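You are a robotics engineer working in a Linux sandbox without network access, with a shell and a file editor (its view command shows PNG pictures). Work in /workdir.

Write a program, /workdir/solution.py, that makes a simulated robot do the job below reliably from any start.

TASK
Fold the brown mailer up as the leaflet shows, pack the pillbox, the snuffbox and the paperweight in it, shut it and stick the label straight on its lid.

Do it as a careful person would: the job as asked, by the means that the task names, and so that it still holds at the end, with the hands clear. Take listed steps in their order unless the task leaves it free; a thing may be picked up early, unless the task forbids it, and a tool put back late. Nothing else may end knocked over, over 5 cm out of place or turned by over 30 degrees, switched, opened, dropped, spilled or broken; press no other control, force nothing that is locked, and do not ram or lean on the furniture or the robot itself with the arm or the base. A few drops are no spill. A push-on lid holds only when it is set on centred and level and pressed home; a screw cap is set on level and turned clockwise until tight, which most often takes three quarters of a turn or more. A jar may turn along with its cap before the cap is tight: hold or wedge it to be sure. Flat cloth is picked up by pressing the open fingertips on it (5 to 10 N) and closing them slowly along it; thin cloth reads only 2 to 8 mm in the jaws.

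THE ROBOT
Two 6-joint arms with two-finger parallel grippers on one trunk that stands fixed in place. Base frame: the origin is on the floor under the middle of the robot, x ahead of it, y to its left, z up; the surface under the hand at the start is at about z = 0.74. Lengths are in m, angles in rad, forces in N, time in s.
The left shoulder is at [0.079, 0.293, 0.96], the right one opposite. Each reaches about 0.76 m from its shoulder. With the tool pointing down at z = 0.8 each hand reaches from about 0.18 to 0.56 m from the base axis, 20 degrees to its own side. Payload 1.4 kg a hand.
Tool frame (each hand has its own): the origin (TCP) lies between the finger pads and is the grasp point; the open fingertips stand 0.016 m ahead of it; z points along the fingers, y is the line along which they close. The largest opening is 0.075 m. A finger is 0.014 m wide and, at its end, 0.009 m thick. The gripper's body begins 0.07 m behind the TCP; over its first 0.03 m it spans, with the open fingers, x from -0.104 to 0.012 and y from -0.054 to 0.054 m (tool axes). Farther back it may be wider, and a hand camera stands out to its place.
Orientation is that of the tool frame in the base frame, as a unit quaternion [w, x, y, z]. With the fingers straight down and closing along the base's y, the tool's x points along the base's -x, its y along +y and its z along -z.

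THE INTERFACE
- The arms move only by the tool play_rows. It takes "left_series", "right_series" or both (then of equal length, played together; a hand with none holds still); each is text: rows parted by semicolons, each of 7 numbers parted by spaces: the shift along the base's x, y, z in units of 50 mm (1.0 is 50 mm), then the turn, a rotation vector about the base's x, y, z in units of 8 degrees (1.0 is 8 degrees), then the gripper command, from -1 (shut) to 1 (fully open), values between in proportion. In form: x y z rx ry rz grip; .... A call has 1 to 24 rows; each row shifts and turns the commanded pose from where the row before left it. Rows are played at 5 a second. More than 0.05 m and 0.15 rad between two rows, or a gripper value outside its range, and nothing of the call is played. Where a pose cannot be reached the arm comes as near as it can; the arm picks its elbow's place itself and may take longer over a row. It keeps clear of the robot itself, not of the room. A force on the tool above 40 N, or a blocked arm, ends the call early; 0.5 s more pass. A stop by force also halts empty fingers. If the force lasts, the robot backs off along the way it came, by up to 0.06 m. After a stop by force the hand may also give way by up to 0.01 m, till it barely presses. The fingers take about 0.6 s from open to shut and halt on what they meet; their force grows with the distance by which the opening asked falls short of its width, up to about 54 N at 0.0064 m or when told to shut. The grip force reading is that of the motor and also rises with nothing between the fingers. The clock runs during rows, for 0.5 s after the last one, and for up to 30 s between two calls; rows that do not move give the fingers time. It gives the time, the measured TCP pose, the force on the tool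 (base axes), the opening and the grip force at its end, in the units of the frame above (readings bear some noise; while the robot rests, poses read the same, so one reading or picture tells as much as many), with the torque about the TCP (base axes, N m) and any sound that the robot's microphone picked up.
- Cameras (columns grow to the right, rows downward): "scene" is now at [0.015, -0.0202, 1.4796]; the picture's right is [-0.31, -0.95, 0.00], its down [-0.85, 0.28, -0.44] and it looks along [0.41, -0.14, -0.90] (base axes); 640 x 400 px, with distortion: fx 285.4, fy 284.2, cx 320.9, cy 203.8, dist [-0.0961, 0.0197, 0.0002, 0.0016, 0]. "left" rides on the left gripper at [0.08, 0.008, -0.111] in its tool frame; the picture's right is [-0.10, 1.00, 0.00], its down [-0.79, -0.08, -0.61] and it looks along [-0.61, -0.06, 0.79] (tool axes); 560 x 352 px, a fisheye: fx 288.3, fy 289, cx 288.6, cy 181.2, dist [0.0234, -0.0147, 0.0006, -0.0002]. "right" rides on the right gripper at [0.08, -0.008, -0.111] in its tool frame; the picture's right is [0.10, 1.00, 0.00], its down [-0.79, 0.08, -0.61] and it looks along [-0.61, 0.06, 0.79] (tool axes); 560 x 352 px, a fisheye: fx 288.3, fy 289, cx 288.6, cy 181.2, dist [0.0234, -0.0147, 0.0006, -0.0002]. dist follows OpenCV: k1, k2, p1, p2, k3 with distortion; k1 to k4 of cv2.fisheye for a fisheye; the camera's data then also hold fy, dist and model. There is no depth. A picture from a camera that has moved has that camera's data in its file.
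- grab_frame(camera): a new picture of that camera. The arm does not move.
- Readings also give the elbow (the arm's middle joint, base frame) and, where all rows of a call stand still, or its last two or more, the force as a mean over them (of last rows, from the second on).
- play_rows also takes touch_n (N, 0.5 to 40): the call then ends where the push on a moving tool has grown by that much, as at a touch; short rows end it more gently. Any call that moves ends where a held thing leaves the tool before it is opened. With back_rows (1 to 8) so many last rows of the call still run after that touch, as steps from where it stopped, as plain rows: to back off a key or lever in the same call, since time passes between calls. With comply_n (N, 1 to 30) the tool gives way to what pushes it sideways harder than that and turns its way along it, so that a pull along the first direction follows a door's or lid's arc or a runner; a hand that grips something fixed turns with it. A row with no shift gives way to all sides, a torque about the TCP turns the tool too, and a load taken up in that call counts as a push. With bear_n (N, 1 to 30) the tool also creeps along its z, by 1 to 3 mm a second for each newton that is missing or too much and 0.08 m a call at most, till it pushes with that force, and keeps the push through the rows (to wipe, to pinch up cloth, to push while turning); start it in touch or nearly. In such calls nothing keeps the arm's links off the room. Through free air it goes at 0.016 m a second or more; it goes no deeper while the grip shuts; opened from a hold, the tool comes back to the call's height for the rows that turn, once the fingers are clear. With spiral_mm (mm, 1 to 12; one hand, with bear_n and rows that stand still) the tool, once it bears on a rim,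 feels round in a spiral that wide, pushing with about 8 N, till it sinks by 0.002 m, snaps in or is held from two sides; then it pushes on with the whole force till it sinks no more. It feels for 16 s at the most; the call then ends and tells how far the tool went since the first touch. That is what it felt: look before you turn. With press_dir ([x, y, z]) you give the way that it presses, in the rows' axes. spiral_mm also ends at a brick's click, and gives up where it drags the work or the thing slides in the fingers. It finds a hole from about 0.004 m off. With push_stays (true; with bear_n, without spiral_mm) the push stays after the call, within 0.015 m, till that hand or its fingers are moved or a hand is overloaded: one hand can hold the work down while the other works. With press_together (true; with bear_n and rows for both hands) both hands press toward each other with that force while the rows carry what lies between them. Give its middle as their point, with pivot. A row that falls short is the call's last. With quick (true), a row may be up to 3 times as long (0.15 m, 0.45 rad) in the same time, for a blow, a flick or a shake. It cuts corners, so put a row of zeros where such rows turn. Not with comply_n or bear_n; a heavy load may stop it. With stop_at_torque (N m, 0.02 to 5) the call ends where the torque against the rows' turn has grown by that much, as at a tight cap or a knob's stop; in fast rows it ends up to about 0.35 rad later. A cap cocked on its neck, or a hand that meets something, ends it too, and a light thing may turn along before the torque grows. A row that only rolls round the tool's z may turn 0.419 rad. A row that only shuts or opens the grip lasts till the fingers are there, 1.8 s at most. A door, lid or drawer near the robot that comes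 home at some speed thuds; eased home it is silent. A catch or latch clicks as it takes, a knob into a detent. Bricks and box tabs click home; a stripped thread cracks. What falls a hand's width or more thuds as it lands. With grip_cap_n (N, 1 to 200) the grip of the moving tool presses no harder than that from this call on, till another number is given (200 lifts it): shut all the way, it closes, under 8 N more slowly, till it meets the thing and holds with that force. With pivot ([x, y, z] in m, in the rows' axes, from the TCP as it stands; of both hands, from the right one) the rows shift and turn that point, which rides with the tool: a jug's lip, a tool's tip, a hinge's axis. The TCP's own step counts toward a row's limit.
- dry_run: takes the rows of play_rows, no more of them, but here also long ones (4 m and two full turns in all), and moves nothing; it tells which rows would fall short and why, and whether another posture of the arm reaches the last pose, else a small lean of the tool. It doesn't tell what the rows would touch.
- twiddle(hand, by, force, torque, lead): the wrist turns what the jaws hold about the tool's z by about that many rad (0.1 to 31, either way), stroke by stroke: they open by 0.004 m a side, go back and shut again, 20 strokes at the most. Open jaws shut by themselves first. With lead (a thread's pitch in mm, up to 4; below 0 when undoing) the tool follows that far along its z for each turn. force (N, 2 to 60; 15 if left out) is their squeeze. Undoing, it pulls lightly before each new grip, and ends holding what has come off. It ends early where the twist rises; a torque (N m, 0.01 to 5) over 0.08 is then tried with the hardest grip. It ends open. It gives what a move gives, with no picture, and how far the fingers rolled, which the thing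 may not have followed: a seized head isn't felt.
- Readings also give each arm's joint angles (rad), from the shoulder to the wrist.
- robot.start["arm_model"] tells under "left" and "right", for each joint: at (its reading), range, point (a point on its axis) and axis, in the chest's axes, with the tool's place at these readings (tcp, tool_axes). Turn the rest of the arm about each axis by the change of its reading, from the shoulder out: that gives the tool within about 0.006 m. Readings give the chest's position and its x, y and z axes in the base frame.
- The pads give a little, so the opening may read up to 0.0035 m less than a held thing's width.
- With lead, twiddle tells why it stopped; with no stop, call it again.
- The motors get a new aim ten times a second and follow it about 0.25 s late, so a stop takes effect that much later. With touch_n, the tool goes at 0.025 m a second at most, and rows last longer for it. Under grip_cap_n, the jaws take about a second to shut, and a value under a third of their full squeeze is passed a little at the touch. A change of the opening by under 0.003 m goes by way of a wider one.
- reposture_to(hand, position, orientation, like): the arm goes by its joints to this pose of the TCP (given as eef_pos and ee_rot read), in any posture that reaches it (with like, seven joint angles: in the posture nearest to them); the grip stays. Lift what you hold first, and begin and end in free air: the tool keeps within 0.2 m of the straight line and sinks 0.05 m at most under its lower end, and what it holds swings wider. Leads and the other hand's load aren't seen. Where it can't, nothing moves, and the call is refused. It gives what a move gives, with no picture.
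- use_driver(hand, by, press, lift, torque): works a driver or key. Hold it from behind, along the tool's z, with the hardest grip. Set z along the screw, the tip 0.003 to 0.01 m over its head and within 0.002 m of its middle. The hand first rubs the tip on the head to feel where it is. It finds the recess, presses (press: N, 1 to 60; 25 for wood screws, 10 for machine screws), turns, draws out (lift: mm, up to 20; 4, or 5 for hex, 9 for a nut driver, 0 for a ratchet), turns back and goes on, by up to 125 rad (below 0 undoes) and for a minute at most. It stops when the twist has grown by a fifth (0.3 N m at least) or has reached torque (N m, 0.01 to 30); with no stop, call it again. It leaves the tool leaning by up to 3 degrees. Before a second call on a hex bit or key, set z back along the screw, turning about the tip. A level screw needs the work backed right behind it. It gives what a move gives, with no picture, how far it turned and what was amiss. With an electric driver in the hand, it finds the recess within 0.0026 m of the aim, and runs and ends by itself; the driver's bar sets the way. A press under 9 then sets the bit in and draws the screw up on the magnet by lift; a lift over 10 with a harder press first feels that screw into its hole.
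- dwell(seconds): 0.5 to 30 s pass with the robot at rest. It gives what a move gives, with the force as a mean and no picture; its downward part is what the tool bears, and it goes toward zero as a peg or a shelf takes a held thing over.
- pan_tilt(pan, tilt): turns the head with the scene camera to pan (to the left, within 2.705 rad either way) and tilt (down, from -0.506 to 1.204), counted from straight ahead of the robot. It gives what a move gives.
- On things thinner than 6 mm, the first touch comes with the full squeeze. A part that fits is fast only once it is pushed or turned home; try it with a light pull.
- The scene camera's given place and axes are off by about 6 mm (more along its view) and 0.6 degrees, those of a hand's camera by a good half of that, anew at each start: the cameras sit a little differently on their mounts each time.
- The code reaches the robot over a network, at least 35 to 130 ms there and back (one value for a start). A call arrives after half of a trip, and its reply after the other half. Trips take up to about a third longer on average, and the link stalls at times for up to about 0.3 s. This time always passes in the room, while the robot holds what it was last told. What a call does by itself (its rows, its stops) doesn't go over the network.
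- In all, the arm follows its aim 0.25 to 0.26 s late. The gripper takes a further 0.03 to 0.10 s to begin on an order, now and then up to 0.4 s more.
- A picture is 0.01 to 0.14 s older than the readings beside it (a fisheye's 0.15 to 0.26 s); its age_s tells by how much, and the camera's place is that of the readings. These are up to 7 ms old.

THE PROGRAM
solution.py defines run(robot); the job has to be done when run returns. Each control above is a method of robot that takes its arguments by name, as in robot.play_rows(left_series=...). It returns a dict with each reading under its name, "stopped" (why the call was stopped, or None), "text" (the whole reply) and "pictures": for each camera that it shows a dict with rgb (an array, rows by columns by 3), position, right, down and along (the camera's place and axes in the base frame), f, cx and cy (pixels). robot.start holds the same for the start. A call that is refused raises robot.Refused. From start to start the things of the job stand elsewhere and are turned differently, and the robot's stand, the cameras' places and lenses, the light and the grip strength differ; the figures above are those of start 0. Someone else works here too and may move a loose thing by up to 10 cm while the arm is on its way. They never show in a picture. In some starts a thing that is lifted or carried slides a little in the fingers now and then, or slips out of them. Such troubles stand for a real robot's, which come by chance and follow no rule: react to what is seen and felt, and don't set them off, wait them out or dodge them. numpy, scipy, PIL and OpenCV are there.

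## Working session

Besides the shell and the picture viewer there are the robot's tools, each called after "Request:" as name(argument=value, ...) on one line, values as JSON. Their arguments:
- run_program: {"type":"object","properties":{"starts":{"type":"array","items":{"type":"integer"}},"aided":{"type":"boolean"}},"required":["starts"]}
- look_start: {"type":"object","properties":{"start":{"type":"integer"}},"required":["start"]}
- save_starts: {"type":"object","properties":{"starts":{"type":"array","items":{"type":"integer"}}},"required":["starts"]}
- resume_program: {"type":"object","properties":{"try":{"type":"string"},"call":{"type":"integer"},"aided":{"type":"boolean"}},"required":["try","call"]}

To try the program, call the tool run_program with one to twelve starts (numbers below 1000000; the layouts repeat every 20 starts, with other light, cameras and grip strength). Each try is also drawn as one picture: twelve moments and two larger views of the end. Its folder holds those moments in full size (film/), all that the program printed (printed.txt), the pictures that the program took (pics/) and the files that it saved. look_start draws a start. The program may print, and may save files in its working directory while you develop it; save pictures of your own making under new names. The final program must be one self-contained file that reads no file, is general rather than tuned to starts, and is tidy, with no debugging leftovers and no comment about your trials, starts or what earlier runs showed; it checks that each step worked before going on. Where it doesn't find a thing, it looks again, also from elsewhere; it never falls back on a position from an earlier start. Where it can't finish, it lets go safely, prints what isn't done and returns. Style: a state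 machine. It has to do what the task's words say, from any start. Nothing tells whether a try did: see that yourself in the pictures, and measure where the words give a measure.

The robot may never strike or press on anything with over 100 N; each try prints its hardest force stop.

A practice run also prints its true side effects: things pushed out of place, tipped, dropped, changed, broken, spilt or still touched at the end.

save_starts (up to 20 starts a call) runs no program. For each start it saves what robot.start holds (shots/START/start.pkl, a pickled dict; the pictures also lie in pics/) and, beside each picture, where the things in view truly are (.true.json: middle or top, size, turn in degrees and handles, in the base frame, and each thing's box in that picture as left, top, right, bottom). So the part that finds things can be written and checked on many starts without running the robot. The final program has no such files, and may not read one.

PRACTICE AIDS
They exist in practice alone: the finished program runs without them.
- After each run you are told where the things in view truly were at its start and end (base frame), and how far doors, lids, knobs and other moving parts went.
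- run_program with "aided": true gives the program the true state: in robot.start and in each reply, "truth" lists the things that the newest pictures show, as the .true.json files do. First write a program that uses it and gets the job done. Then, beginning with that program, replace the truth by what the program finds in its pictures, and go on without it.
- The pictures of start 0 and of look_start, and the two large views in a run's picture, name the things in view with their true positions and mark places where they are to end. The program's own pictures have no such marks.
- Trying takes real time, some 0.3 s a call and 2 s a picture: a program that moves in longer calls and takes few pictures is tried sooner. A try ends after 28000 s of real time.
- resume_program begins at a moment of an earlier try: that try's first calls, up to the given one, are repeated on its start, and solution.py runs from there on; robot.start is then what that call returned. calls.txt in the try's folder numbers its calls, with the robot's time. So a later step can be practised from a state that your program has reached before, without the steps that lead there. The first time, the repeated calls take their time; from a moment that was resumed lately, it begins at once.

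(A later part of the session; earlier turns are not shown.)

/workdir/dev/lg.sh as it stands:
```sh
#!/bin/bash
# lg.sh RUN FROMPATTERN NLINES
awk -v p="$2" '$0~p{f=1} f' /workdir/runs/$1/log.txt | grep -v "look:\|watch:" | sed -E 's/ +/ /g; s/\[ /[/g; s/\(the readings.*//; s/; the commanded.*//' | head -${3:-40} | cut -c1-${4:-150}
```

```bash
cd /workdir; sed -n 32,150p src/f_walls.py; echo "--- 33"; dev/lg.sh 088_start33 "== centre_blank" 26; grep "^==" runs/088_start33/log.txt | sed -n 12,24p | sed -E 's/ from call ([0-9]+) t=[0-9]+ real=[0-9]+/ \1/'
```

```text
    """Push on a flap's cut edge with the side of a fingertip, carry the edge up by friction, and let it back."""
    att = np.array(att, float)
    foot = flap.point(rest) * (1, 1, 0) + side.reach(att, -flap.out) * flap.out + (side.reach(att, -EZ) - 1) * EZ
    stroke(rig, side.hand, [side.leg(foot + 8 * flap.out + 10 * EZ, att), side.leg(foot + 5 * flap.out, att, -1.5 * EZ),
                            side.leg(foot - 2 * flap.out, att, -3 * flap.out - 1.5 * EZ),
                            side.leg(foot, att, slant * EY - 0.85 * bite * flap.out - 1.5 * EZ)], 0.04)
    offset = side.local(rig.tip(side.hand).p) - flap.point(rest)
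    angles = np.r_[rest + np.array([0, 4, 8, 13]), np.linspace(rest + 20, top, int((top - rest) / 10))]
    legs = []
    for angle in angles:
        share = min((angle - rest) / 16, 1)
        push = flap.push(angle, bend * share, bite) + slant * cosd(angle) * EY
        legs.append(side.leg(flap.point(angle) + offset, att + np.r_[0, flap.out[:2]] * roll * share, push))
    stroke(rig, side.hand, legs)
    back = np.linspace(top, 0.45 * top, 4)
    legs = [side.leg(flap.point(angle) + offset + k * 4 * flap.out, att) for k, angle in enumerate(back)]
    stroke(rig, side.hand, legs + [side.leg(flap.point(back[-1]) + offset + 28 * flap.out, att)], 0.1)


def lift_back(rig, mailer):
    """Hold the floor down and lift lid and back wall by the edge of a wing, till the wall keeps a bend."""
    left, right = mailer.side('left'), mailer.side('right')
    att, wing, rest = (-45, -12, 15), Flap((WALL_U, 104, CARD / 2), EX, 143), mailer['back']
    rows = rig.swing('right', right.pose((150, 200, 120), att), 0)
    rig.play({'right': rows + rig.swing('right', right.pose((212, 104, 60), att), after=rows[-1])})
    hold_down(rig, left, (8, 0, 3), (90, -8, 35), 22)
    if rest < 5:
        lift_edge(rig, right, wing, att, 6, 2.5, 36, slant=-1.5)
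    lift_edge(rig, right, wing, att, 4, 2.5, 74, max(rest, 8), slant=-1.2)
    rig.move('right', [right.pose((190, 170, 130), att)], 0.12)
    rig.play({'left': let_up(rig, 'left', (0, 0.03, 0.06))})


def press_over(rig, side, flap, way, rest, top, hold):
    """Hook a fingertip behind a raised flap, press the flap over to `top`, hold it there and let it back.

    The way gives, at some angles of the flap, the tip's (radius, distance behind the flap) and the hand's attitude.
    """
    def leg(angle, push=True, clear=0.0, wide=0.0):
        radius, behind, w, moment, bite, *att = (np.interp(angle, list(way), part) for part in zip(*way.values()))
        force = moment / (radius * MM) * np.clip((angle - rest) / 35, 0, 1)
        return side.leg(flap.point(angle, radius + wide, behind) + w * flap.along - clear * unit(flap.radial(angle + 90) * (1, 1, 0)), att, flap.push(angle, force, bite * force + 0.7) * push)

    def drawn(pose):
        return pose * Pose((0, 0, -0.06))

    first = leg(rest, False, 14, 6).pose
    rows = rig.swing(side.hand, drawn(first), 0)
    rig.play({side.hand: rows + rig.line(side.hand, [first], after=rows[-1])})
    stroke(rig, side.hand, [leg(angle) for angle in np.linspace(rest, top, 2 + int((top - rest) / 10))])
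    rig.robot.dwell(seconds=hold)
    legs = [leg(angle, False) for angle in np.linspace(top - 10, 100, 4)] + [leg(88, False, 3), leg(78, False, 8)]
    stroke(rig, side.hand, legs + [drawn(legs[-1].pose)], 0.1)


BACK_WAY = {10: (150, 17, 86, 0.33, 0.3, -70, 0, 30, 0),
            36: (137, 37, 84, 0.33, 0.3, -70, 0, 30, 0),
            60: (122, 30, 82, 0.33, 0.3, -70, 0, 30, 0),
            90: (105, 15, 76, 0.33, 0.6, -70, 6, 30, 0),
            108: (78, 9, 70, 0.33, 0.9, -70, 16, 32, 0),
            122: (56, 7, 66, 0.34, 0.9, -70, 16, 28, 0),
            135: (54, 6, 66, 0.38, 0.5, -70, 10, 20, 0),
            155: (54, 5, 66, 0.62, 0.3, -70, 0, 12, 0)}
FRONT_WAY = {44: (47, 15, -78, 0.33, 0.1, 70, 0, 41, -9),
             70: (43, 10, -78, 0.33, 0.1, 70, 0, 41, -12),
             90: (42, 7, -78, 0.33, 0.15, 70, 0, 41, -15),
             132: (44, 6, -78, 0.38, 0.2, 70, 0, 41, -9),
             155: (45, 5, -78, 0.6, 0.2, 70, 0, 41, -6)}


def press_back(rig, mailer):
    """Fold the back wall far over the floor, so that it springs back to upright."""
    hold_down(rig, mailer.side('left'), (-10, 172, 3), tilted(92, 42), 22, 60)
    press_over(rig, mailer.side('right'), Flap((WALL_U, 0, CARD / 2), EX, 143), BACK_WAY, mailer['back'], 160, 8)
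    rig.play({'left': let_up(rig, 'left', (0, 0.03, 0.08))})


def press_front(rig, mailer):
    """Fold the front wall far over the floor, so that it springs back to upright."""
    right, att = mailer.side('right'), (70, 0, 41)
    hold_down(rig, mailer.side('left'), (-8, 182, 3), tilted(92, 32), 22, 60)
    rig.play({'right': rig.swing('right', right.pose((-110, 40, 130), att), 0)})
    press_over(rig, right, Flap((-WALL_U, 0, CARD / 2), -EX, 55.2), FRONT_WAY, mailer['front'] - 3, 160, 10)
    rig.play({'left': let_up(rig, 'left', (0, 0.03, 0.08))})
    rig.move('right', [right.pose((-110, 60, 140), att)], 0.12)


def lift_front(rig, mailer):
    """Tip the blank back by its lid, pinch the raised front wall and bend it up against the table."""
    tipper, pincher, back = mailer.side('left'), mailer.side('right'), min(mailer['back'], 82)
    lid, att = Flap((WALL_U, 35, 1.4), EX, 118), (80, -38, 20)
    tips = [tipper.leg(lid.point(back - a, behind=-1.4 - tipper.reach(att, EX)), att) for a in (-10, 0, 8, 16, 23.5)]
    lean, gap, wall = 42, 50, Flap((-WALL_U, 65, 1.4), -EX, 16)
    jaws, across = (90, 0, 15, -lean), np.array([cosd(lean), 0, sind(lean)]) * gap / 2
    under = wall.point(90 - lean)
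    before = under + (-52, 0, 8)
    rows = rig.swing('right', pincher.pose(before + across + (10, 20, 70), jaws), gap * MM)
    rig.play({'right': rows + rig.line('right', [pincher.leg(before + across, jaws)], after=rows[-1])})
    aside = tips[0].pose.shifted(tipper.vector((-15, 130, 20)) * MM)
    rows = rig.swing('left', aside, 0)
    rig.play({'left': rows + rig.line('left', tips[:1], 0.12, after=rows[-1])})
    rig.move('left', tips[1:], 0.04)
    rig.move('right', [pincher.leg(under + across, jaws)], 0.04)

    def leg(angle, bend=1.0):
        return Leg(pincher.pose(wall.point(angle), jaws[:3] + (angle - 90,)), None,
                   pincher.wrench(-3.5 * bend * EZ, wall.hinge + 103 * EX - wall.point(angle)))

    rig.move('left', tips[-2:-1], 0.04)
    rig.move('right', [pincher.leg(under + across / 2, jaws, gap=gap / 2), leg(90 - lean)._replace(gap=0)], 0.02)
    rig.move('left', tips[-3::-1] + [aside], 0.12)
    rig.play({'left': rig.swing('left', PARK['left'])})
    rig.move('right', [leg(a) for a in (52, 60, 70, 80, 92)], 0.04, 25)
    rig.robot.dwell(seconds=3)
    rig.move('right', [leg(80, 0.5), leg(65, 0), leg(55, 0)], 0.04, 25)
    rig.grip('right', 0.02)
    rig.move('right', [pincher.pose(wall.point(55, 75) + 10 * EZ, jaws[:3] + (-35,))], 0.08)
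--- 33
== centre_blank from call 118 t=167 real=319: | (300.1 86.1 -1.8)
 127 lift_back:5 r[213 101 61] d[-1 3 -1] g0 | | (300.1 85.9 -1.9)
 128 hold_down:6 l[2 4 -1] d[6 -4 4] g0 | | (300.0 86.0 -1.9)
 129 lift_edge:4 r[198 103 1] d[4 1 -1] g0 l[3 4 1] d[5 -4 2] g0 | | (300.0 86.0 -1.9)
 130 lift_edge:14 r[169 102 85] d[2 1 0] g0 l[4 4 1] d[4 -4 2] g0 | B=27 lid=14 Rw=13 | (300.0 86.0 -1.9)
 131 lift_edge:17 r[220 104 44] d[0 0 -3] g0 l[1 4 0] d[7 -4 3] g0 | B=6 lid=-2 | (300.0 86.0 -1.9)
 132 lift_edge:4 r[201 104 1] d[0 0 -1] g0 l[2 3 1] d[6 -3 2] g0 | B=5 lid=-2 | (300.0 86.0 -1.9)
 133 lift_edge:14 r[98 104 121] d[1 -1 -2] g0 l[2 4 1] d[6 -4 2] g0 | B=64 lid=12 Rw=12 | (299.9 86.1 -1.9)
 134 lift_edge:17 r[204 104 60] d[3 0 0] g0 l[2 4 1] d[6 -4 2] g0 | B=27 Rw=1 | (300.0 86.0 -1.9)
 135 lift_back:10 r[189 171 129] d[1 -1 1] g0 | B=27 Rw=1 | (300.0 86.0 -1.9)
 136 lift_back:11 l[7 32 66] d[0 -2 -3] g0 | B=27 Rw=1 | (299.9 86.1 -2.1)
== lift_back_wall from call 126 t=202 real=374: B=27 Rw=1 | (300.0 86.0 -2.1)
 142 hold_down:6 l[-9 174 3] d[-1 -2 0] g59 | B=27 Rw=1 | (299.9 86.0 -2.1)
 143 press_over:15 r[210 83 41] d[1 2 0] g0 | B=27 Rw=1 | (300.0 86.1 -2.1)
 145 press_over:16 r[-3 77 33] d[5 -11 -9] g0 l[-9 174 3] d[-1 -2 0] g59 | B=27 lid=20 LBe=-13 RBe=-13 Rw=1 | (300.2 86.0 -2.0)
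 147 press_over:19 r[107 108 157] d[0 0 1] g0 l[-9 174 3] d[-1 -2 0] g59 | B=27 lid=6 tuck=1 LBe=-22 RBe=-22 Rw=1 | (300.0 86.1 -2.2)
 148 press_back:4 l[-11 203 84] d[0 -1 -1] g59 | B=27 lid=6 tuck=1 LBe=-22 RBe=-22 Rw=1 | (300.0 86.1 -2.2)
== raise_back_wall from call 141 t=239 real=436: B=27 lid=6 tuck=1 LBe=-22 RBe=-22 Rw=1 | (300.3 86.0 -2.0)
 154 hold_down:6 l[-9 176 3] d[-1 -4 0] g60 | B=89 lid=6 tuck=1 LBe=-22 RBe=-22 Rw=1 | (300.4 85.9 -2.0)
 155 press_over:15 r[210 83 41] d[1 1 0] g0 | B=89 lid=6 tuck=1 LBe=-22 RBe=-22 Rw=1 | (300.1 86.1 -2.2)
 157 press_over:16 r[-7 82 29] d[9 -16 -5] g0 l[-9 176 3] d[-1 -4 0] g60 | B=89 lid=6 tuck=1 LBe=-29 RBe=-28 Rw=8 | (301.0 86.0 -1.8)
 159 press_over:19 r[106 109 156] d[1 0 2] g0 l[-9 175 3] d[-1 -3 0] g60 | B=89 lid=6 tuck=1 LBe=-25 RBe=-25 Rw=2 | (301.0 86.1 -1.8)
 160 press_back:4 l[-12 202 85] d[1 0 -2] g60 | B=89 lid=6 tuck=1 LBe=-25 RBe=-25 Rw=2 | (301.0 85.1 -1.8)
== raise_back_wall from call 153 t=276 real=496: B=89 lid=6 tuck=1 LBe=-25 RBe=-25 Rw=2 | (301.3 85.3 -1.6)
 166 drag_blank:16 l[-23 189 73] d[1 -1 0] g0 r[-22 187 74] d[0 1 -1] g0 | B=89 lid=6 tuck=1 LBe=-25 RBe=-25 Rw=2 | (301.4 85.2 -1.7)
 MOVED brown mailer 108 mm [0.409, 0.094, 0.742] -91.0 0 call 167
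== raise_back_wall 153: B=89 lid=6 tuck=1 LBe=-25 RBe=-25 Rw=2 | (301.3 85.3 -1.6)
== make_room 165: B=89 lid=6 tuck=1 LBe=-25 RBe=-25 Rw=2 | (409.1 94.0 -1.2)
== lift_front_wall 173: F=49 B=80 lid=4 tuck=1 LBe=-19 RBe=-20 Rw=1 | (407.0 93.1 -0.9)
== raise_front_wall 191: F=84 B=80 lid=4 tuck=1 LBe=-19 RBe=-20 Rw=1 | (407.8 93.0 -0.6)
== fold_ears 204: F=78 B=81 lid=4 tuck=1 LBe=-19 RFe=77 RBe=84 Rw=1 | (407.2 93.0 -0.6)
== fold_ears 221: F=78 B=79 lid=4 tuck=1 LFe=86 LBe=89 RFe=77 RBe=84 Rw=1 | (405.9 92.0 -0.3)
== fold_sides 238: F=84 B=90 lid=5 tuck=-2 LFe=86 LBe=89 RFe=77 RBe=84 Rw=2 | (406.0 92.0 -0.3)
== fold_sides 252: F=84 B=89 lid=5 tuck=-2 LFe=86 LBe=89 RFe=77 RBe=84 | (412.0 95.2 3.3)
== fold_sides 266: F=84 B=89 lid=5 tuck=-1 LFe=86 LBe=89 RFe=77 RBe=84 Rt=18 | (413.0 95.1 3.7)
== fold_sides 278: F=80 B=88 lid=5 tuck=-1 LFe=86 LBe=89 RFe=77 RBe=84 Ro=44 Rt=19 Ri=1 | (406.0 107.9 0.7)
== fold_sides 290: F=81 B=87 lid=5 tuck=-1 LFe=86 LBe=88 RFe=80 RBe=84 Ro=52 Rt=40 Ri=67 | (406.0 107.3 -4.4)
== fold_sides 315: F=84 B=85 lid=5 tuck=-1 LFe=86 LBe=88 RFe=82 RBe=84 Ro=52 Rt=40 Ri=70 | (410.0 104.7 -9.1)
== fold_sides 340: F=84 B=85 lid=5 tuck=-1 LFe=85 LBe=88 RFe=82 RBe=84 Ro=52 Rt=40 Ri=70 | (412.0 100.0 -14.8)
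```

```bash
cd /workdir && wc -l src/*.py dev/*.py && cat src/a_base.py
```

```text
   330 src/a_base.py
   192 src/b_rig.py
    66 src/c0_model.py
    89 src/c_blank.py
    40 src/d_calib.py
   110 src/e_moves.py
   148 src/f_walls.py
   143 src/g_sides.py
   158 src/h_lid.py
   100 src/i_things.py
    89 src/j_label.py
    39 src/j_zeyes.py
   313 src/k_job.py
     4 dev/build.py
    25 dev/camx.py
    68 dev/dry.py
    13 dev/e0.py
    31 dev/e1.py
    14 dev/e2.py
    14 dev/e3.py
    58 dev/fake.py
    23 dev/fing.py
    11 dev/fing2.py
    43 dev/fing3.py
    79 dev/fit0.py
    30 dev/fit1.py
    45 dev/fit2.py
    55 dev/fit3.py
    25 dev/fit4.py
    41 dev/fit5.py
    41 dev/fit6.py
    19 dev/g1.py
    11 dev/g10.py
    10 dev/g11.py
    23 dev/g12.py
    20 dev/g13.py
    18 dev/g14.py
    15 dev/g15.py
     8 dev/g2.py
    13 dev/g3.py
    21 dev/g4.py
    15 dev/g5.py
    14 dev/g6.py
    16 dev/g7.py
    17 dev/g8.py
    10 dev/g9.py
    91 dev/geo.py
   158 dev/harness.py
    31 dev/kin0.py
    11 dev/off.py
    37 dev/opt.py
    15 dev/reach.py
    53 dev/sites.py
     6 dev/sub.py
    11 dev/t1.py
     7 dev/t2.py
    23 dev/top.py
    16 dev/truthgeo.py
    14 dev/x1.py
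  3140 total
"""Fold a roll-end mailer, pack three things in it, shut it and label it."""
import re
from collections import Counter, namedtuple

import cv2
import numpy as np
from scipy.ndimage import gaussian_filter, map_coordinates
from scipy.optimize import least_squares
from scipy.spatial.transform import Rotation

TABLE_Z = 0.74
MM = 0.001
HANDS = ('left', 'right')
SIDE = {'left': 1, 'right': -1}
OTHER = {'left': 'right', 'right': 'left'}
EX, EY, EZ = np.eye(3)


class Failure(Exception):
    """A step that could not be done."""


# ---------------------------------------------------------------- geometry

def unit(v):
    v = np.asarray(v, float)
    return v / np.linalg.norm(v, axis=-1, keepdims=True)


def turn(vector):
    """Rotation matrix of a rotation vector."""
    return cv2.Rodrigues(np.asarray(vector, float))[0]


def turn_vector(matrix):
    return Rotation.from_matrix(matrix).as_rotvec()


def about(axis, degrees):
    return turn(np.asarray(axis, float) * np.radians(degrees))


def sind(degrees):
    return np.sin(np.radians(degrees))


def cosd(degrees):
    return np.cos(np.radians(degrees))


def wrap(degrees, period=360.0):
    return (degrees + period / 2) % period - period / 2


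class Pose:
    """A rigid placement: position p and axes R (columns)."""

    def __init__(self, p=(0, 0, 0), R=np.eye(3)):
        self.p = np.array(p, float)
        self.R = np.array(R, float)

    @classmethod
    def level(cls, x, y, yaw, z=TABLE_Z):
        return cls((x, y, z), about(EZ, yaw))

    @property
    def yaw(self):
        return float(np.degrees(np.arctan2(self.R[1, 0], self.R[0, 0])))

    def __mul__(self, other):
        return Pose(self.p + self.R @ other.p, self.R @ other.R)

    def inverse(self):
        return Pose(-self.R.T @ self.p, self.R.T)

    def apply(self, points):
        return np.asarray(points, float) @ self.R.T + self.p

    def local(self, points):
        return (np.asarray(points, float) - self.p) @ self.R

    def nudged(self, step):
        """Shifted by step[:3] and turned by step[3:], both in the outer axes."""
        return Pose(self.p + step[:3], turn(step[3:6]) @ self.R)

    def shifted(self, shift):
        return Pose(self.p + shift, self.R)

    def step_to(self, other):
        return np.r_[other.p - self.p, turn_vector(other.R @ self.R.T)]


DOWN = np.diag([-1.0, 1.0, -1.0])


def attitude(yaw=0.0, lean=0.0, towards=0.0):
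    """Tool axes: fingers down, turned by yaw, then the hand leaned over towards a bearing."""
    return about((-sind(towards), cosd(towards), 0), lean) @ about(EZ, yaw) @ DOWN


# -------------------------------------------------------------------- arms

JOINTS = [0, 1, 3, 4, 5, 6]
TIP = Pose((0, 0, 0.016))
OPENING = 0.075
LEAST_ELBOW = 0.38
LINK_MASS = np.array([1.3, 1.0, 0.5, 0.4, 0.7])
JOINT_FLEX = np.array([0, 0.0005, 0, 0.009, 0.004, 0])
JOINT_PLAY = np.array([0, 0, 0, 0.0011, 0.002, 0.0008])
ERROR_SPREAD = np.r_[[0.015] * 3, [0.015] * 3, 0.02, 0.015, 0.015, 0.07, 0.035, 0.035, [0.001] * 3, [0.005] * 3]


def lattice(xs, ys, zs):
    return np.array(np.meshgrid(xs, ys, zs)).reshape(3, -1).T * MM


HAND_HULL = np.vstack([lattice(np.linspace(-104, 12, 5), (-54, 0, 54), (-86, -116)), lattice((62, 98), (-22, 22), (-108, -146)),
                       lattice((-77, -44, -11), (-33, 0, 33), (-145, -170, -210))])
FINGER_HULL = np.vstack([lattice((-6, 6), (0, 7), 0), lattice((-22, -8, 7), (0, 8), -21), lattice((-42, -17, 9), (0, 16), -45),
                         lattice((-72, -30, 11), (0, 28), -80)])
TRUNK_X, TRUNK_Z = 0.165, 0.855


def finger_hull(gap):
    one = FINGER_HULL + gap / 2 * EY
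    return np.vstack([one, one * (1, -1, 1)])


class Arm:
    """One arm's kinematics, as read and as it really is. All poses are those of the fingertips."""

    def __init__(self, hand, start):
        model, chest = start['arm_model'][hand], np.array(start['chest position'])
        self.hand = hand
        self.home = np.array(model['at'])[JOINTS]
        self.limits = np.array(model['range'])[JOINTS]
        self.points = np.array(model['point'])[JOINTS] + chest
        self.axes = unit(np.array(model['axis'])[JOINTS])
        axes = Rotation.from_matrix(np.array(model['tool_axes']).T).as_matrix()
        self.home_tip = Pose(np.array(model['tcp']) + chest, axes) * TIP
        self.given_mount = self.home_tip.inverse() * picture_pose(start['pictures'][hand])
        self.forget()

    def forget(self):
        self.mount = self.given_mount
        self.errors = np.zeros(len(ERROR_SPREAD))
        self.sightings = []

    def chain(self, q):
        """Tip pose, joint points and joint axes of the ideal arm."""
        R, t = np.eye(3), np.zeros(3)
        points, axes = np.empty((6, 3)), np.empty((6, 3))
        for j in range(6):
            points[j], axes[j] = R @ self.points[j] + t, R @ self.axes[j]
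            R = R @ turn(self.axes[j] * (q[j] - self.home[j]))
            t = points[j] - R @ self.points[j]
        return Pose(t, R) * self.home_tip, points, axes

    def read_pose(self, q):
        return self.chain(q)[0]

    def sag(self, q):
        """How far the joints give under the arm's own weight."""
        tip, points, axes = self.chain(q)
        centres = np.vstack([(points[1:-1] + points[2:]) / 2, tip.apply((-0.04, 0, -0.126))])
        torque = np.zeros(6)
        for j in range(1, 6):
            lever = LINK_MASS[j - 1:] @ (centres[j - 1:] - points[j])
            torque[j] = 9.81 * (axes[j, 1] * lever[0] - axes[j, 0] * lever[1])
        return JOINT_FLEX * torque + JOINT_PLAY * np.tanh(torque / 0.05)

    def true_pose(self, q, errors=None, sag=None):
        e = self.errors if errors is None else errors
        tilt = turn(e[3:6])
        base = Pose(e[:3] + self.points[0] - tilt @ self.points[0], tilt)
        sag = self.sag(q) if sag is None else sag
        return base * self.read_pose(q + e[6:12] + sag) * Pose(e[12:15], turn(e[15:18]))

    def solve(self, goal, q, true=True, margin=0.02):
        """Joint readings that put the tip at the goal, and what is left over (m).

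        At a joint's limit, the tip's place goes before its attitude.
        """
        q, low, high = np.array(q, float), self.limits[:, 0] + margin, self.limits[:, 1] - margin
        if true:
            low[2] = LEAST_ELBOW
        for _ in range(40):
            tip, points, axes = self.chain(q)
            miss = (self.true_pose(q) if true else tip).step_to(goal)
            J, free = np.vstack([np.cross(axes, tip.p - points).T, axes.T]), np.ones(6, bool)
            while True:
                weight = np.repeat([1, 0.15 if free.all() else 0.025], 3)
                A = weight[:, None] * J * free
                step = np.linalg.solve(A.T @ A + 1e-5 * np.eye(6), A.T @ (weight * miss))
                halted = free & ((q <= low) & (step < 0) | (q >= high) & (step > 0))
                if not halted.any():
                    break
                free &= ~halted
            if np.abs(step).max() < 5e-5:
                break
            q = np.clip(q + step * min(1.0, 0.4 / np.abs(step).max()), low, high)
        return q, float(np.linalg.norm(miss * np.repeat([1, 0.012], 3)))

    def room(self, pose):
        """How far (m) the hand is, at this pose, from the joints' limits, the robot's trunk and the table."""
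        q, miss = self.solve(pose, self.home)
        hull = self.read_pose(q).apply(HAND_HULL)
        joints = min(np.min(q - self.limits[:, 0]), np.min(self.limits[:, 1] - q), q[2] - LEAST_ELBOW)
        return min(0.12 * joints - 10 * miss, np.maximum(hull[:, 0] - TRUNK_X, hull[:, 2] - TRUNK_Z).min(),
                   pose.apply(HAND_HULL)[:, 2].min() - TABLE_Z - 0.004)

    def calibrate(self):
        """Fit the arm's errors to all camera poses that were measured so far."""
        sags = [self.sag(q) for q, _, _ in self.sightings]

        def residuals(errors):
            parts = [errors / ERROR_SPREAD]
            for (q, camera, weight), sag in zip(self.sightings, sags):
                parts.append(weight @ camera.step_to(self.true_pose(q, errors, sag) * self.mount))
            return np.concatenate(parts)

        fit = least_squares(residuals, self.errors, x_scale=ERROR_SPREAD, max_nfev=8)
        self.errors = fit.x
        return np.sqrt(np.mean(fit.fun[len(ERROR_SPREAD):].reshape(-1, 6) ** 2, axis=1))


# ----------------------------------------------------------------- cameras

def picture_pose(picture):
    axes = np.array([picture['right'], picture['down'], picture['along']]).T
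    return Pose(picture['position'], Rotation.from_matrix(axes).as_matrix())


class View:
    """A picture with its lens and the pose of its camera."""

    def __init__(self, picture, pose, name):
        self.rgb = np.asarray(picture['rgb'])
        self.height, self.width = self.rgb.shape[:2]
        self.focal = np.array([picture['f'], picture.get('fy', picture['f'])], float)
        self.centre = np.array([picture['cx'], picture['cy']], float) - 0.5
        self.dist = np.array(picture.get('dist', np.zeros(5)), float)
        self.fisheye = picture.get('model') == 'fisheye'
        self.pose, self.name = pose, name
        self.hidden = np.zeros((self.height, self.width), bool)
        smooth = gaussian_filter(self.rgb.astype(np.float32), (0.5, 0.5, 0))
        self.light = smooth.sum(axis=2) + 12
        self.warmth = smooth[..., 0] - smooth[..., 1]
        self.red = self.warmth / self.light
        self.yellow = (smooth[..., 1] - smooth[..., 2]) / self.light
        self.card = (self.red > 0.025) & (self.red < 0.17) & (self.yellow > 0.03) & (self.yellow < 0.2)
        self.table = (self.red < -0.05) & (self.yellow < 0.13)

    def project(self, points, pose=None):
        X = (pose or self.pose).local(points)
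        d = self.dist
        if self.fisheye:
            r = np.hypot(X[..., 0], X[..., 1]) + 1e-12
            angle = np.arctan2(r, X[..., 2])
            a2 = angle * angle
            xy = X[..., :2] * (angle * (1 + a2 * (d[0] + a2 * (d[1] + a2 * (d[2] + a2 * d[3])))) / r)[..., None]
        else:
            z = np.maximum(X[..., 2], 1e-3)
            a, b = X[..., 0] / z, X[..., 1] / z
            r2 = np.minimum(a * a + b * b, 4)
            k = 1 + r2 * (d[0] + r2 * (d[1] + r2 * d[4]))
            xy = np.stack([a * k + 2 * d[2] * a * b + d[3] * (r2 + 2 * a * a),
                           b * k + d[2] * (r2 + 2 * b * b) + 2 * d[3] * a * b], axis=-1)
        return xy * self.focal + self.centre

    def rays(self, pixels):
        K = np.array([[self.focal[0], 0, self.centre[0]], [0, self.focal[1], self.centre[1]], [0, 0, 1]])
        undistort = cv2.fisheye.undistortPoints if self.fisheye else cv2.undistortPoints
        xy = undistort(np.asarray(pixels, float).reshape(-1, 1, 2), K, self.dist).reshape(-1, 2)
        return unit(np.c_[xy, np.ones(len(xy))]) @ self.pose.R.T

    def on_level(self, pixels, z):
        """Where the rays of these pixels meet the level plane at height z."""
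        rays = self.rays(pixels)
        return self.pose.p + rays * ((z - self.pose.p[2]) / rays[:, 2])[:, None]

    def sample(self, image, pixels, outside=0.0):
        return map_coordinates(np.asarray(image, np.float32), [pixels[..., 1], pixels[..., 0]], order=1, cval=outside)

    def normals(self, points, tangents, pose=None):
        """Pixels of edge points, and the unit normals of their edges in the picture."""
        pixels = self.project(points, pose)
        along = self.project(points + 1e-4 * tangents, pose) - pixels
        along /= np.linalg.norm(along, axis=1, keepdims=True) + 1e-12
        return pixels, np.c_[along[:, 1], -along[:, 0]]


def finger_outline():
    """Points and tangents of the open fingers' outline as a hand's own camera sees it."""
    corner, knee = np.array([5.1, 3.5, 0]), np.array([7.1, 5.6, -21])
    edges = [(corner, knee, np.linspace(0.2, 0.9, 12)),
             (corner * (1, 0, 1), corner, np.linspace(0.35, 0.65, 4)),
             (np.array([-29.4, 0, -34]), np.array([-8, 0, -4]), np.linspace(0, 1, 12))]
    points = np.vstack([a + t[:, None] * (b - a) for a, b, t in edges]) * MM + (0, OPENING / 2, 0)
    tangents = np.vstack([np.tile(unit(b - a), (len(t), 1)) for a, b, t in edges])
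    return np.vstack([points, points * (1, -1, 1)]), np.vstack([tangents, tangents * (-1, 1, -1)])


def fit_mount(views, given):
    """The camera's real place on its hand, from where the dark open fingers show in its pictures."""
    view = views[0]
    contrast = np.mean([v.rgb.mean(axis=2) + 2.0 * np.ptp(v.rgb, axis=2) for v in views], axis=0)
    contrast = gaussian_filter(contrast, 0.6)
    points, tangents = finger_outline()
    _, normals = view.normals(points, tangents, given)

    def score(step):
        pixels = view.project(points, given.nudged(step))
        rise = view.sample(contrast, pixels + 2 * normals) - view.sample(contrast, pixels - 2 * normals)
        return np.clip(rise, -30, 30).sum()

    step = max((np.r_[given.R @ (a, b, c) * MM, 0, 0, 0] for a in np.arange(-9, 9.1, 1)
                for b in np.arange(-9, 9.1, 1.5) for c in np.arange(-15, 15.1, 3)), key=score)
    spread = np.r_[[0.004] * 3, [0.005] * 3]
    for reach in (4, 3, 2):
        pixels, normals = view.normals(points, tangents, given.nudged(step))
        offsets = np.arange(-reach - 1, reach + 1.01, 0.25)
        profile = view.sample(contrast, pixels[:, None] + offsets[:, None] * normals[:, None])
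        rise = profile[:, 8:] - profile[:, :-8]
        found = pixels + normals * offsets[rise.argmax(axis=1) + 4][:, None]
        weight = (rise.max(axis=1) > 8) / 0.7
        step = least_squares(
            lambda s: np.r_[((view.project(points, given.nudged(s)) - found) * normals).sum(axis=1) * weight, s / spread],
            step, loss='soft_l1', x_scale=spread).x
    return given.nudged(step)
```

```bash
cd /workdir && cat src/b_rig.py src/c0_model.py
```

```text
# ------------------------------------------------------------------ motion

ROW_TIME = 0.2
ROWS_PER_CALL = 24
JOINT_STIFFNESS = np.array([80, 80, 80, 10, 14, 10.0])
JOINT_DRAG = np.array([0.004, 0.005, 0.004, 0.005, 0.005, 0.004])
MOST_LEAD = 0.22
NO_PUSH = np.zeros(6)
FEEDER_SIZE = np.array([120, 118, 75]) * MM

Leg = namedtuple('Leg', 'pose gap push', defaults=(None, None))
Row = namedtuple('Row', 'joints gap push')


class Rig:
    """Moves the two hands through true poses and takes pictures with true camera poses.

    The joints are soft, so a wanted push is turned into a command that lies beyond the wanted place.
    """

    def __init__(self, robot):
        self.robot = robot
        self.reply = robot.start
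        self.arms = {hand: Arm(hand, robot.start) for hand in HANDS}
        self.row = {hand: Row(self.arms[hand].home, OPENING, NO_PUSH) for hand in HANDS}
        self.command = {hand: self.arms[hand].home for hand in HANDS}
        self.heading = {hand: np.zeros(6) for hand in HANDS}
        self.scene_error = Pose()
        self.feeder = None
        self.clicks = 0

    def joints(self, hand):
        arm = self.arms[hand]
        w, x, y, z = self.reply[hand + '_ee_rot']
        tip = Pose(self.reply[hand + '_eef_pos'], Rotation.from_quat([x, y, z, w]).as_matrix()) * TIP
        return arm.solve(tip, np.array(self.reply[hand + '_joint angles'])[JOINTS], true=False, margin=-0.1)[0]

    def tip(self, hand):
        """Where the fingertips are."""
        return self.arms[hand].true_pose(self.joints(hand))

    def aimed(self, hand):
        """Where the fingertips are meant to be."""
        return self.arms[hand].true_pose(self.row[hand].joints)

    def opening(self, hand):
        return self.reply[hand + '_finger_gap']

    def room(self, hand, poses):
        """The least room (m) that a hand has at these poses, the label feeder included."""
        hull = self.feeder.local(np.vstack([pose.apply(np.vstack([HAND_HULL, finger_hull(0)])) for pose in poses]))
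        return min((np.abs(hull) - FEEDER_SIZE / 2).max(axis=1).min(), *(self.arms[hand].room(pose) for pose in poses))

    def line(self, hand, legs, speed=0.08, spin=35.0, after=None, least=1):
        """Rows along straight legs, each a Pose or a Leg."""
        arm, last, rows = self.arms[hand], after or self.row[hand], []
        here = arm.true_pose(last.joints)
        for leg in legs:
            goal, gap, push = leg if isinstance(leg, Leg) else Leg(leg)
            goal = goal or here
            gap = last.gap if gap is None else gap
            push = last.push if push is None else np.asarray(push, float)
            step, q = here.step_to(goal), last.joints
            seconds = max(np.linalg.norm(step[:3]) / speed, np.degrees(np.linalg.norm(step[3:])) / spin,
                          np.linalg.norm(push[:3] - last.push[:3]) / 20)
            count = max(least, int(np.ceil(seconds / ROW_TIME - 1e-6)))
            for share in np.arange(1, count + 1) / count:
                q, miss = arm.solve(here.nudged(step * share), q)
                if miss > 0.002:
                    raise Failure(f'the {hand} hand cannot reach {goal.p.round(3)}')
                rows.append(Row(q, last.gap + (gap - last.gap) * share, last.push + (push - last.push) * share))
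            here, last = goal, rows[-1]
        return rows

    def together(self, legs, speed=0.08):
        """Rows for {hand: legs} in which the hands end each leg at the same time."""
        rows = {hand: [self.row[hand]] for hand in legs}
        for pair in zip(*legs.values()):
            count = max(len(self.line(hand, [leg], speed, after=rows[hand][-1])) for hand, leg in zip(legs, pair))
            for hand, leg in zip(legs, pair):
                rows[hand] += self.line(hand, [leg], speed, after=rows[hand][-1], least=count)
        return {hand: rows[hand][1:] for hand in legs}

    def swing(self, hand, goal, gap=None, after=None):
        """Rows that take the hand to the goal by turning all joints evenly."""
        arm, before = self.arms[hand], after or self.row[hand]
        first = before.joints
        last, miss = arm.solve(goal, first)
        if miss > 0.0001:
            last, miss = min((last, miss), arm.solve(goal, arm.home), key=lambda found: found[1])
        if miss > 0.002:
            raise Failure(f'the {hand} hand cannot reach {goal.p.round(3)}')
        poses = [arm.read_pose(first + (last - first) * t) for t in np.linspace(0, 1, 9)]
        steps = np.array([a.step_to(b) for a, b in zip(poses, poses[1:])]) * 8
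        count = int(max(np.linalg.norm(steps[:, :3], axis=1).max() / 0.035,
                        np.linalg.norm(steps[:, 3:], axis=1).max() / 0.12)) + 1
        gap = before.gap if gap is None else gap
        return [Row(first + (last - first) * k / count, gap, NO_PUSH) for k in range(1, count + 1)]

    def steps(self, hand, rows):
        """The joint commands for the rows, and the steps of the tool pose and gripper commands that give them."""
        arm, commands, steps = self.arms[hand], [], []
        for row in rows:
            tip, points, axes = arm.chain(row.joints)
            self.heading[hand] = np.clip(self.heading[hand] + (row.joints - self.row[hand].joints) / 0.003, -1, 1)
            lead = np.c_[np.cross(axes, tip.p - points), axes] @ row.push / JOINT_STIFFNESS
            command = row.joints + lead / max(1.0, np.abs(lead).max() / MOST_LEAD) + self.heading[hand] * JOINT_DRAG
            command = np.clip(command, arm.limits[:, 0] + 0.012, arm.limits[:, 1] - 0.012)
            here, there = (arm.read_pose(q) * TIP.inverse() for q in (self.command[hand], command))
            steps.append(np.r_[here.step_to(there), np.clip(2 * row.gap / OPENING - 1, -1, 1)])
            commands.append(command)
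            self.row[hand], self.command[hand] = row, command
        return commands, steps

    def play(self, rows, carrying=False, **options):
        """Play {hand: rows} together. Tells whether all of them were played.

        The robot stops when something leaves a hand; unless that hand was carrying it, the rows go on.
        """
        length = max(len(r) for r in rows.values())
        rows = {hand: r + [r[-1]] * (length - len(r)) for hand, r in rows.items()}
        commands, steps = zip(*(self.steps(hand, r) for hand, r in rows.items()))
        steps = np.array(steps)
        size = np.maximum(np.linalg.norm(steps[..., :3], axis=2) / 0.048, np.linalg.norm(steps[..., 3:6], axis=2) / 0.145)
        parts = size.max(axis=0).astype(int) + 1
        steps[..., :6] /= parts[:, None] * np.repeat([0.05, np.radians(8)], 3)
        steps, source = np.repeat(steps, parts, axis=1), np.repeat(np.arange(length), parts)
        for first in range(0, steps.shape[1], ROWS_PER_CALL):
            series = {hand + '_series': '; '.join(' '.join(f'{n:.5f}' for n in step) for step in part)
                      for hand, part in zip(rows, steps[:, first:first + ROWS_PER_CALL])}
            self.reply = self.robot.play_rows(**series, **options)
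            self.clicks += 'click' in self.reply['text']
            short = re.search(r'out of reach.*?row (\d+)', self.reply['text'])
            if self.reply['stopped']:
                left = re.search(r'row (\d+).*left the tool', self.reply['stopped'])
                idle = {hand: [self.row[hand]] for hand in HANDS if self.row[hand].push.any()}
                for hand in HANDS:
                    self.settle(hand)
                if left and not carrying:
                    last = source[first + int(left.group(1)) - 1]
                    return self.play(idle | {hand: r[min(last + 1, length - 1):] for hand, r in rows.items()}, length - last < 2, **options)
                return False
            if short:
                last = source[first + int(short.group(1)) - 1]
                for hand, command in zip(rows, commands):
                    self.row[hand], self.command[hand] = rows[hand][last], command[last]
                return False
        return True

    def settle(self, hand):
        """After a stop, command the pose that the hand has, so that the command is known again."""
        q = self.command[hand] = self.joints(hand)
        self.row[hand] = Row(q, self.row[hand].gap, NO_PUSH)
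        try:
            self.reply = self.robot.reposture_to(hand=hand, position=self.reply[hand + '_eef_pos'], orientation=self.reply[hand + '_ee_rot'],
                                                 like=self.reply[hand + '_joint angles'])
        except self.robot.Refused:
            pass

    def move(self, hand, legs, speed=0.08, spin=35.0, **options):
        return self.play({hand: self.line(hand, legs, speed, spin)}, **options)

    def insist(self, hand, most, near=0.002):
        """Change the push, up to `most` newtons, till the fingertips are where they are meant to be."""
        for _ in range(4):
            row, miss = self.row[hand], self.aimed(hand).p - self.tip(hand).p
            if np.linalg.norm(miss) < near:
                break
            tip, points, axes = self.arms[hand].chain(row.joints)
            levers = np.cross(axes, tip.p - points)
            force = row.push[:3] + np.linalg.solve(levers.T / JOINT_STIFFNESS @ levers + 0.001 * np.eye(3), miss)
            force *= min(1.0, most / np.linalg.norm(force))
            self.move(hand, [Leg(None, push=np.r_[force, row.push[3:]])])
        return np.linalg.norm(self.aimed(hand).p - self.tip(hand).p)

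    def grip(self, hand, gap, **options):
        return self.play({hand: [self.row[hand]._replace(gap=gap)]}, **options)

    def look(self, camera, steady=False):
        if steady:
            self.grip(camera, self.row[camera].gap)
        picture = self.robot.grab_frame(camera=camera)['pictures'][camera]
        given = picture_pose(picture)
        if camera == 'scene':
            return View(picture, given * self.scene_error, camera)
        arm = self.arms[camera]
        q = arm.solve(given * arm.given_mount.inverse(), self.joints(camera), true=False, margin=-0.1)[0]
        view = View(picture, arm.true_pose(q) * arm.mount, camera)
        view.joints = q
        return view


# -------------------------------------------------------------- the mailer

# The mailer's frame lies under the middle of its floor: u towards the lid, v to the left, z up.
CARD = 2.8
WALL_U, LID_U, TUCK_U = 51.5, 106.1, 206.1
EAR_V, WING_V, OUTER_V, TOP_V, INNER_V, TIP_V = 94.9, 87.0, 98.4, 153.3, 160.1, 213.9

Panel = namedtuple('Panel', 'parent hinge axis outline')


def make_panels():
    """Each panel as it lies in the flat blank (mm); a positive angle folds it up."""
    def mirrored(half):
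        return half + [(u, -v) for u, v in half[::-1]]

    panels = {
        'floor': (None, (0, 0), EX, mirrored([(WALL_U, OUTER_V), (-WALL_U, OUTER_V)])),
        'front': ('floor', (-WALL_U, 0), EY, mirrored([(-WALL_U, EAR_V), (-106.7, EAR_V)])),
        'back': ('floor', (WALL_U, 0), -EY, mirrored([(LID_U, EAR_V), (WALL_U, EAR_V)])),
        'lid': ('back', (LID_U, 0), -EY, mirrored([(TUCK_U, WING_V), (LID_U, WING_V)])),
        'tuck': ('lid', (TUCK_U, 0), -EY, mirrored([(256.2, 61), (250, 77), (235, 82.9), (TUCK_U, 82.9)]))}
    ear = [(104.5, EAR_V), (103.6, 118.7), (88.6, 142.9), (55, 142.9), (55, EAR_V)]
    sided = {
        'front ear': ('front', EAR_V, [(-u, v) for u, v in ear[::-1]]),
        'back ear': ('back', EAR_V, ear),
        'wing': ('lid', WING_V, [(200, WING_V), (184.5, 133.6), (152.3, 133.6), (132.4, 121.2), (116, 105), (108.5, WING_V)]),
        'outer': ('floor', OUTER_V, [(52.9, OUTER_V), (52.9, TOP_V), (-52.9, TOP_V), (-52.9, OUTER_V)]),
        'top': ('outer', TOP_V, [(49, TOP_V), (49, INNER_V), (-49, INNER_V), (-49, TOP_V)]),
        'inner': ('top', INNER_V, [(48.9, INNER_V), (46.3, TIP_V), (-46.3, TIP_V), (-48.9, INNER_V)])}
    for hand, side in SIDE.items():
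        for name, (parent, hinge, outline) in sided.items():
            parent = f'{hand} {parent}' if parent in sided else parent
            panels[f'{hand} {name}'] = (parent, (0, side * hinge), side * EX, [(u, side * v) for u, v in outline[::side]])
    return {name: Panel(parent, np.r_[hinge, CARD / 2] * MM, axis, np.c_[outline, [CARD / 2] * len(outline)] * MM)
            for name, (parent, hinge, axis, outline) in panels.items()}


PANELS = make_panels()


class Mailer:
    """Where the mailer stands and how far each of its hinges is folded (degrees)."""

    def __init__(self, pose, angles=()):
        self.pose = pose
        self.angles = dict.fromkeys(PANELS, 0.0) | dict(angles)

    def __getitem__(self, name):
        return self.angles[name]

    def folded(self, angles):
        return Mailer(self.pose, self.angles | angles)

    def side(self, hand):
        return Side(self.pose, hand)

    def panel_poses(self):
        """For each panel, the placement that takes it from the flat blank to where it is."""
        poses = {None: self.pose}
        for name, panel in PANELS.items():
            R = about(panel.axis, self[name])
            poses[name] = poses[panel.parent] * Pose(panel.hinge - R @ panel.hinge, R)
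        del poses[None]
        return poses
```

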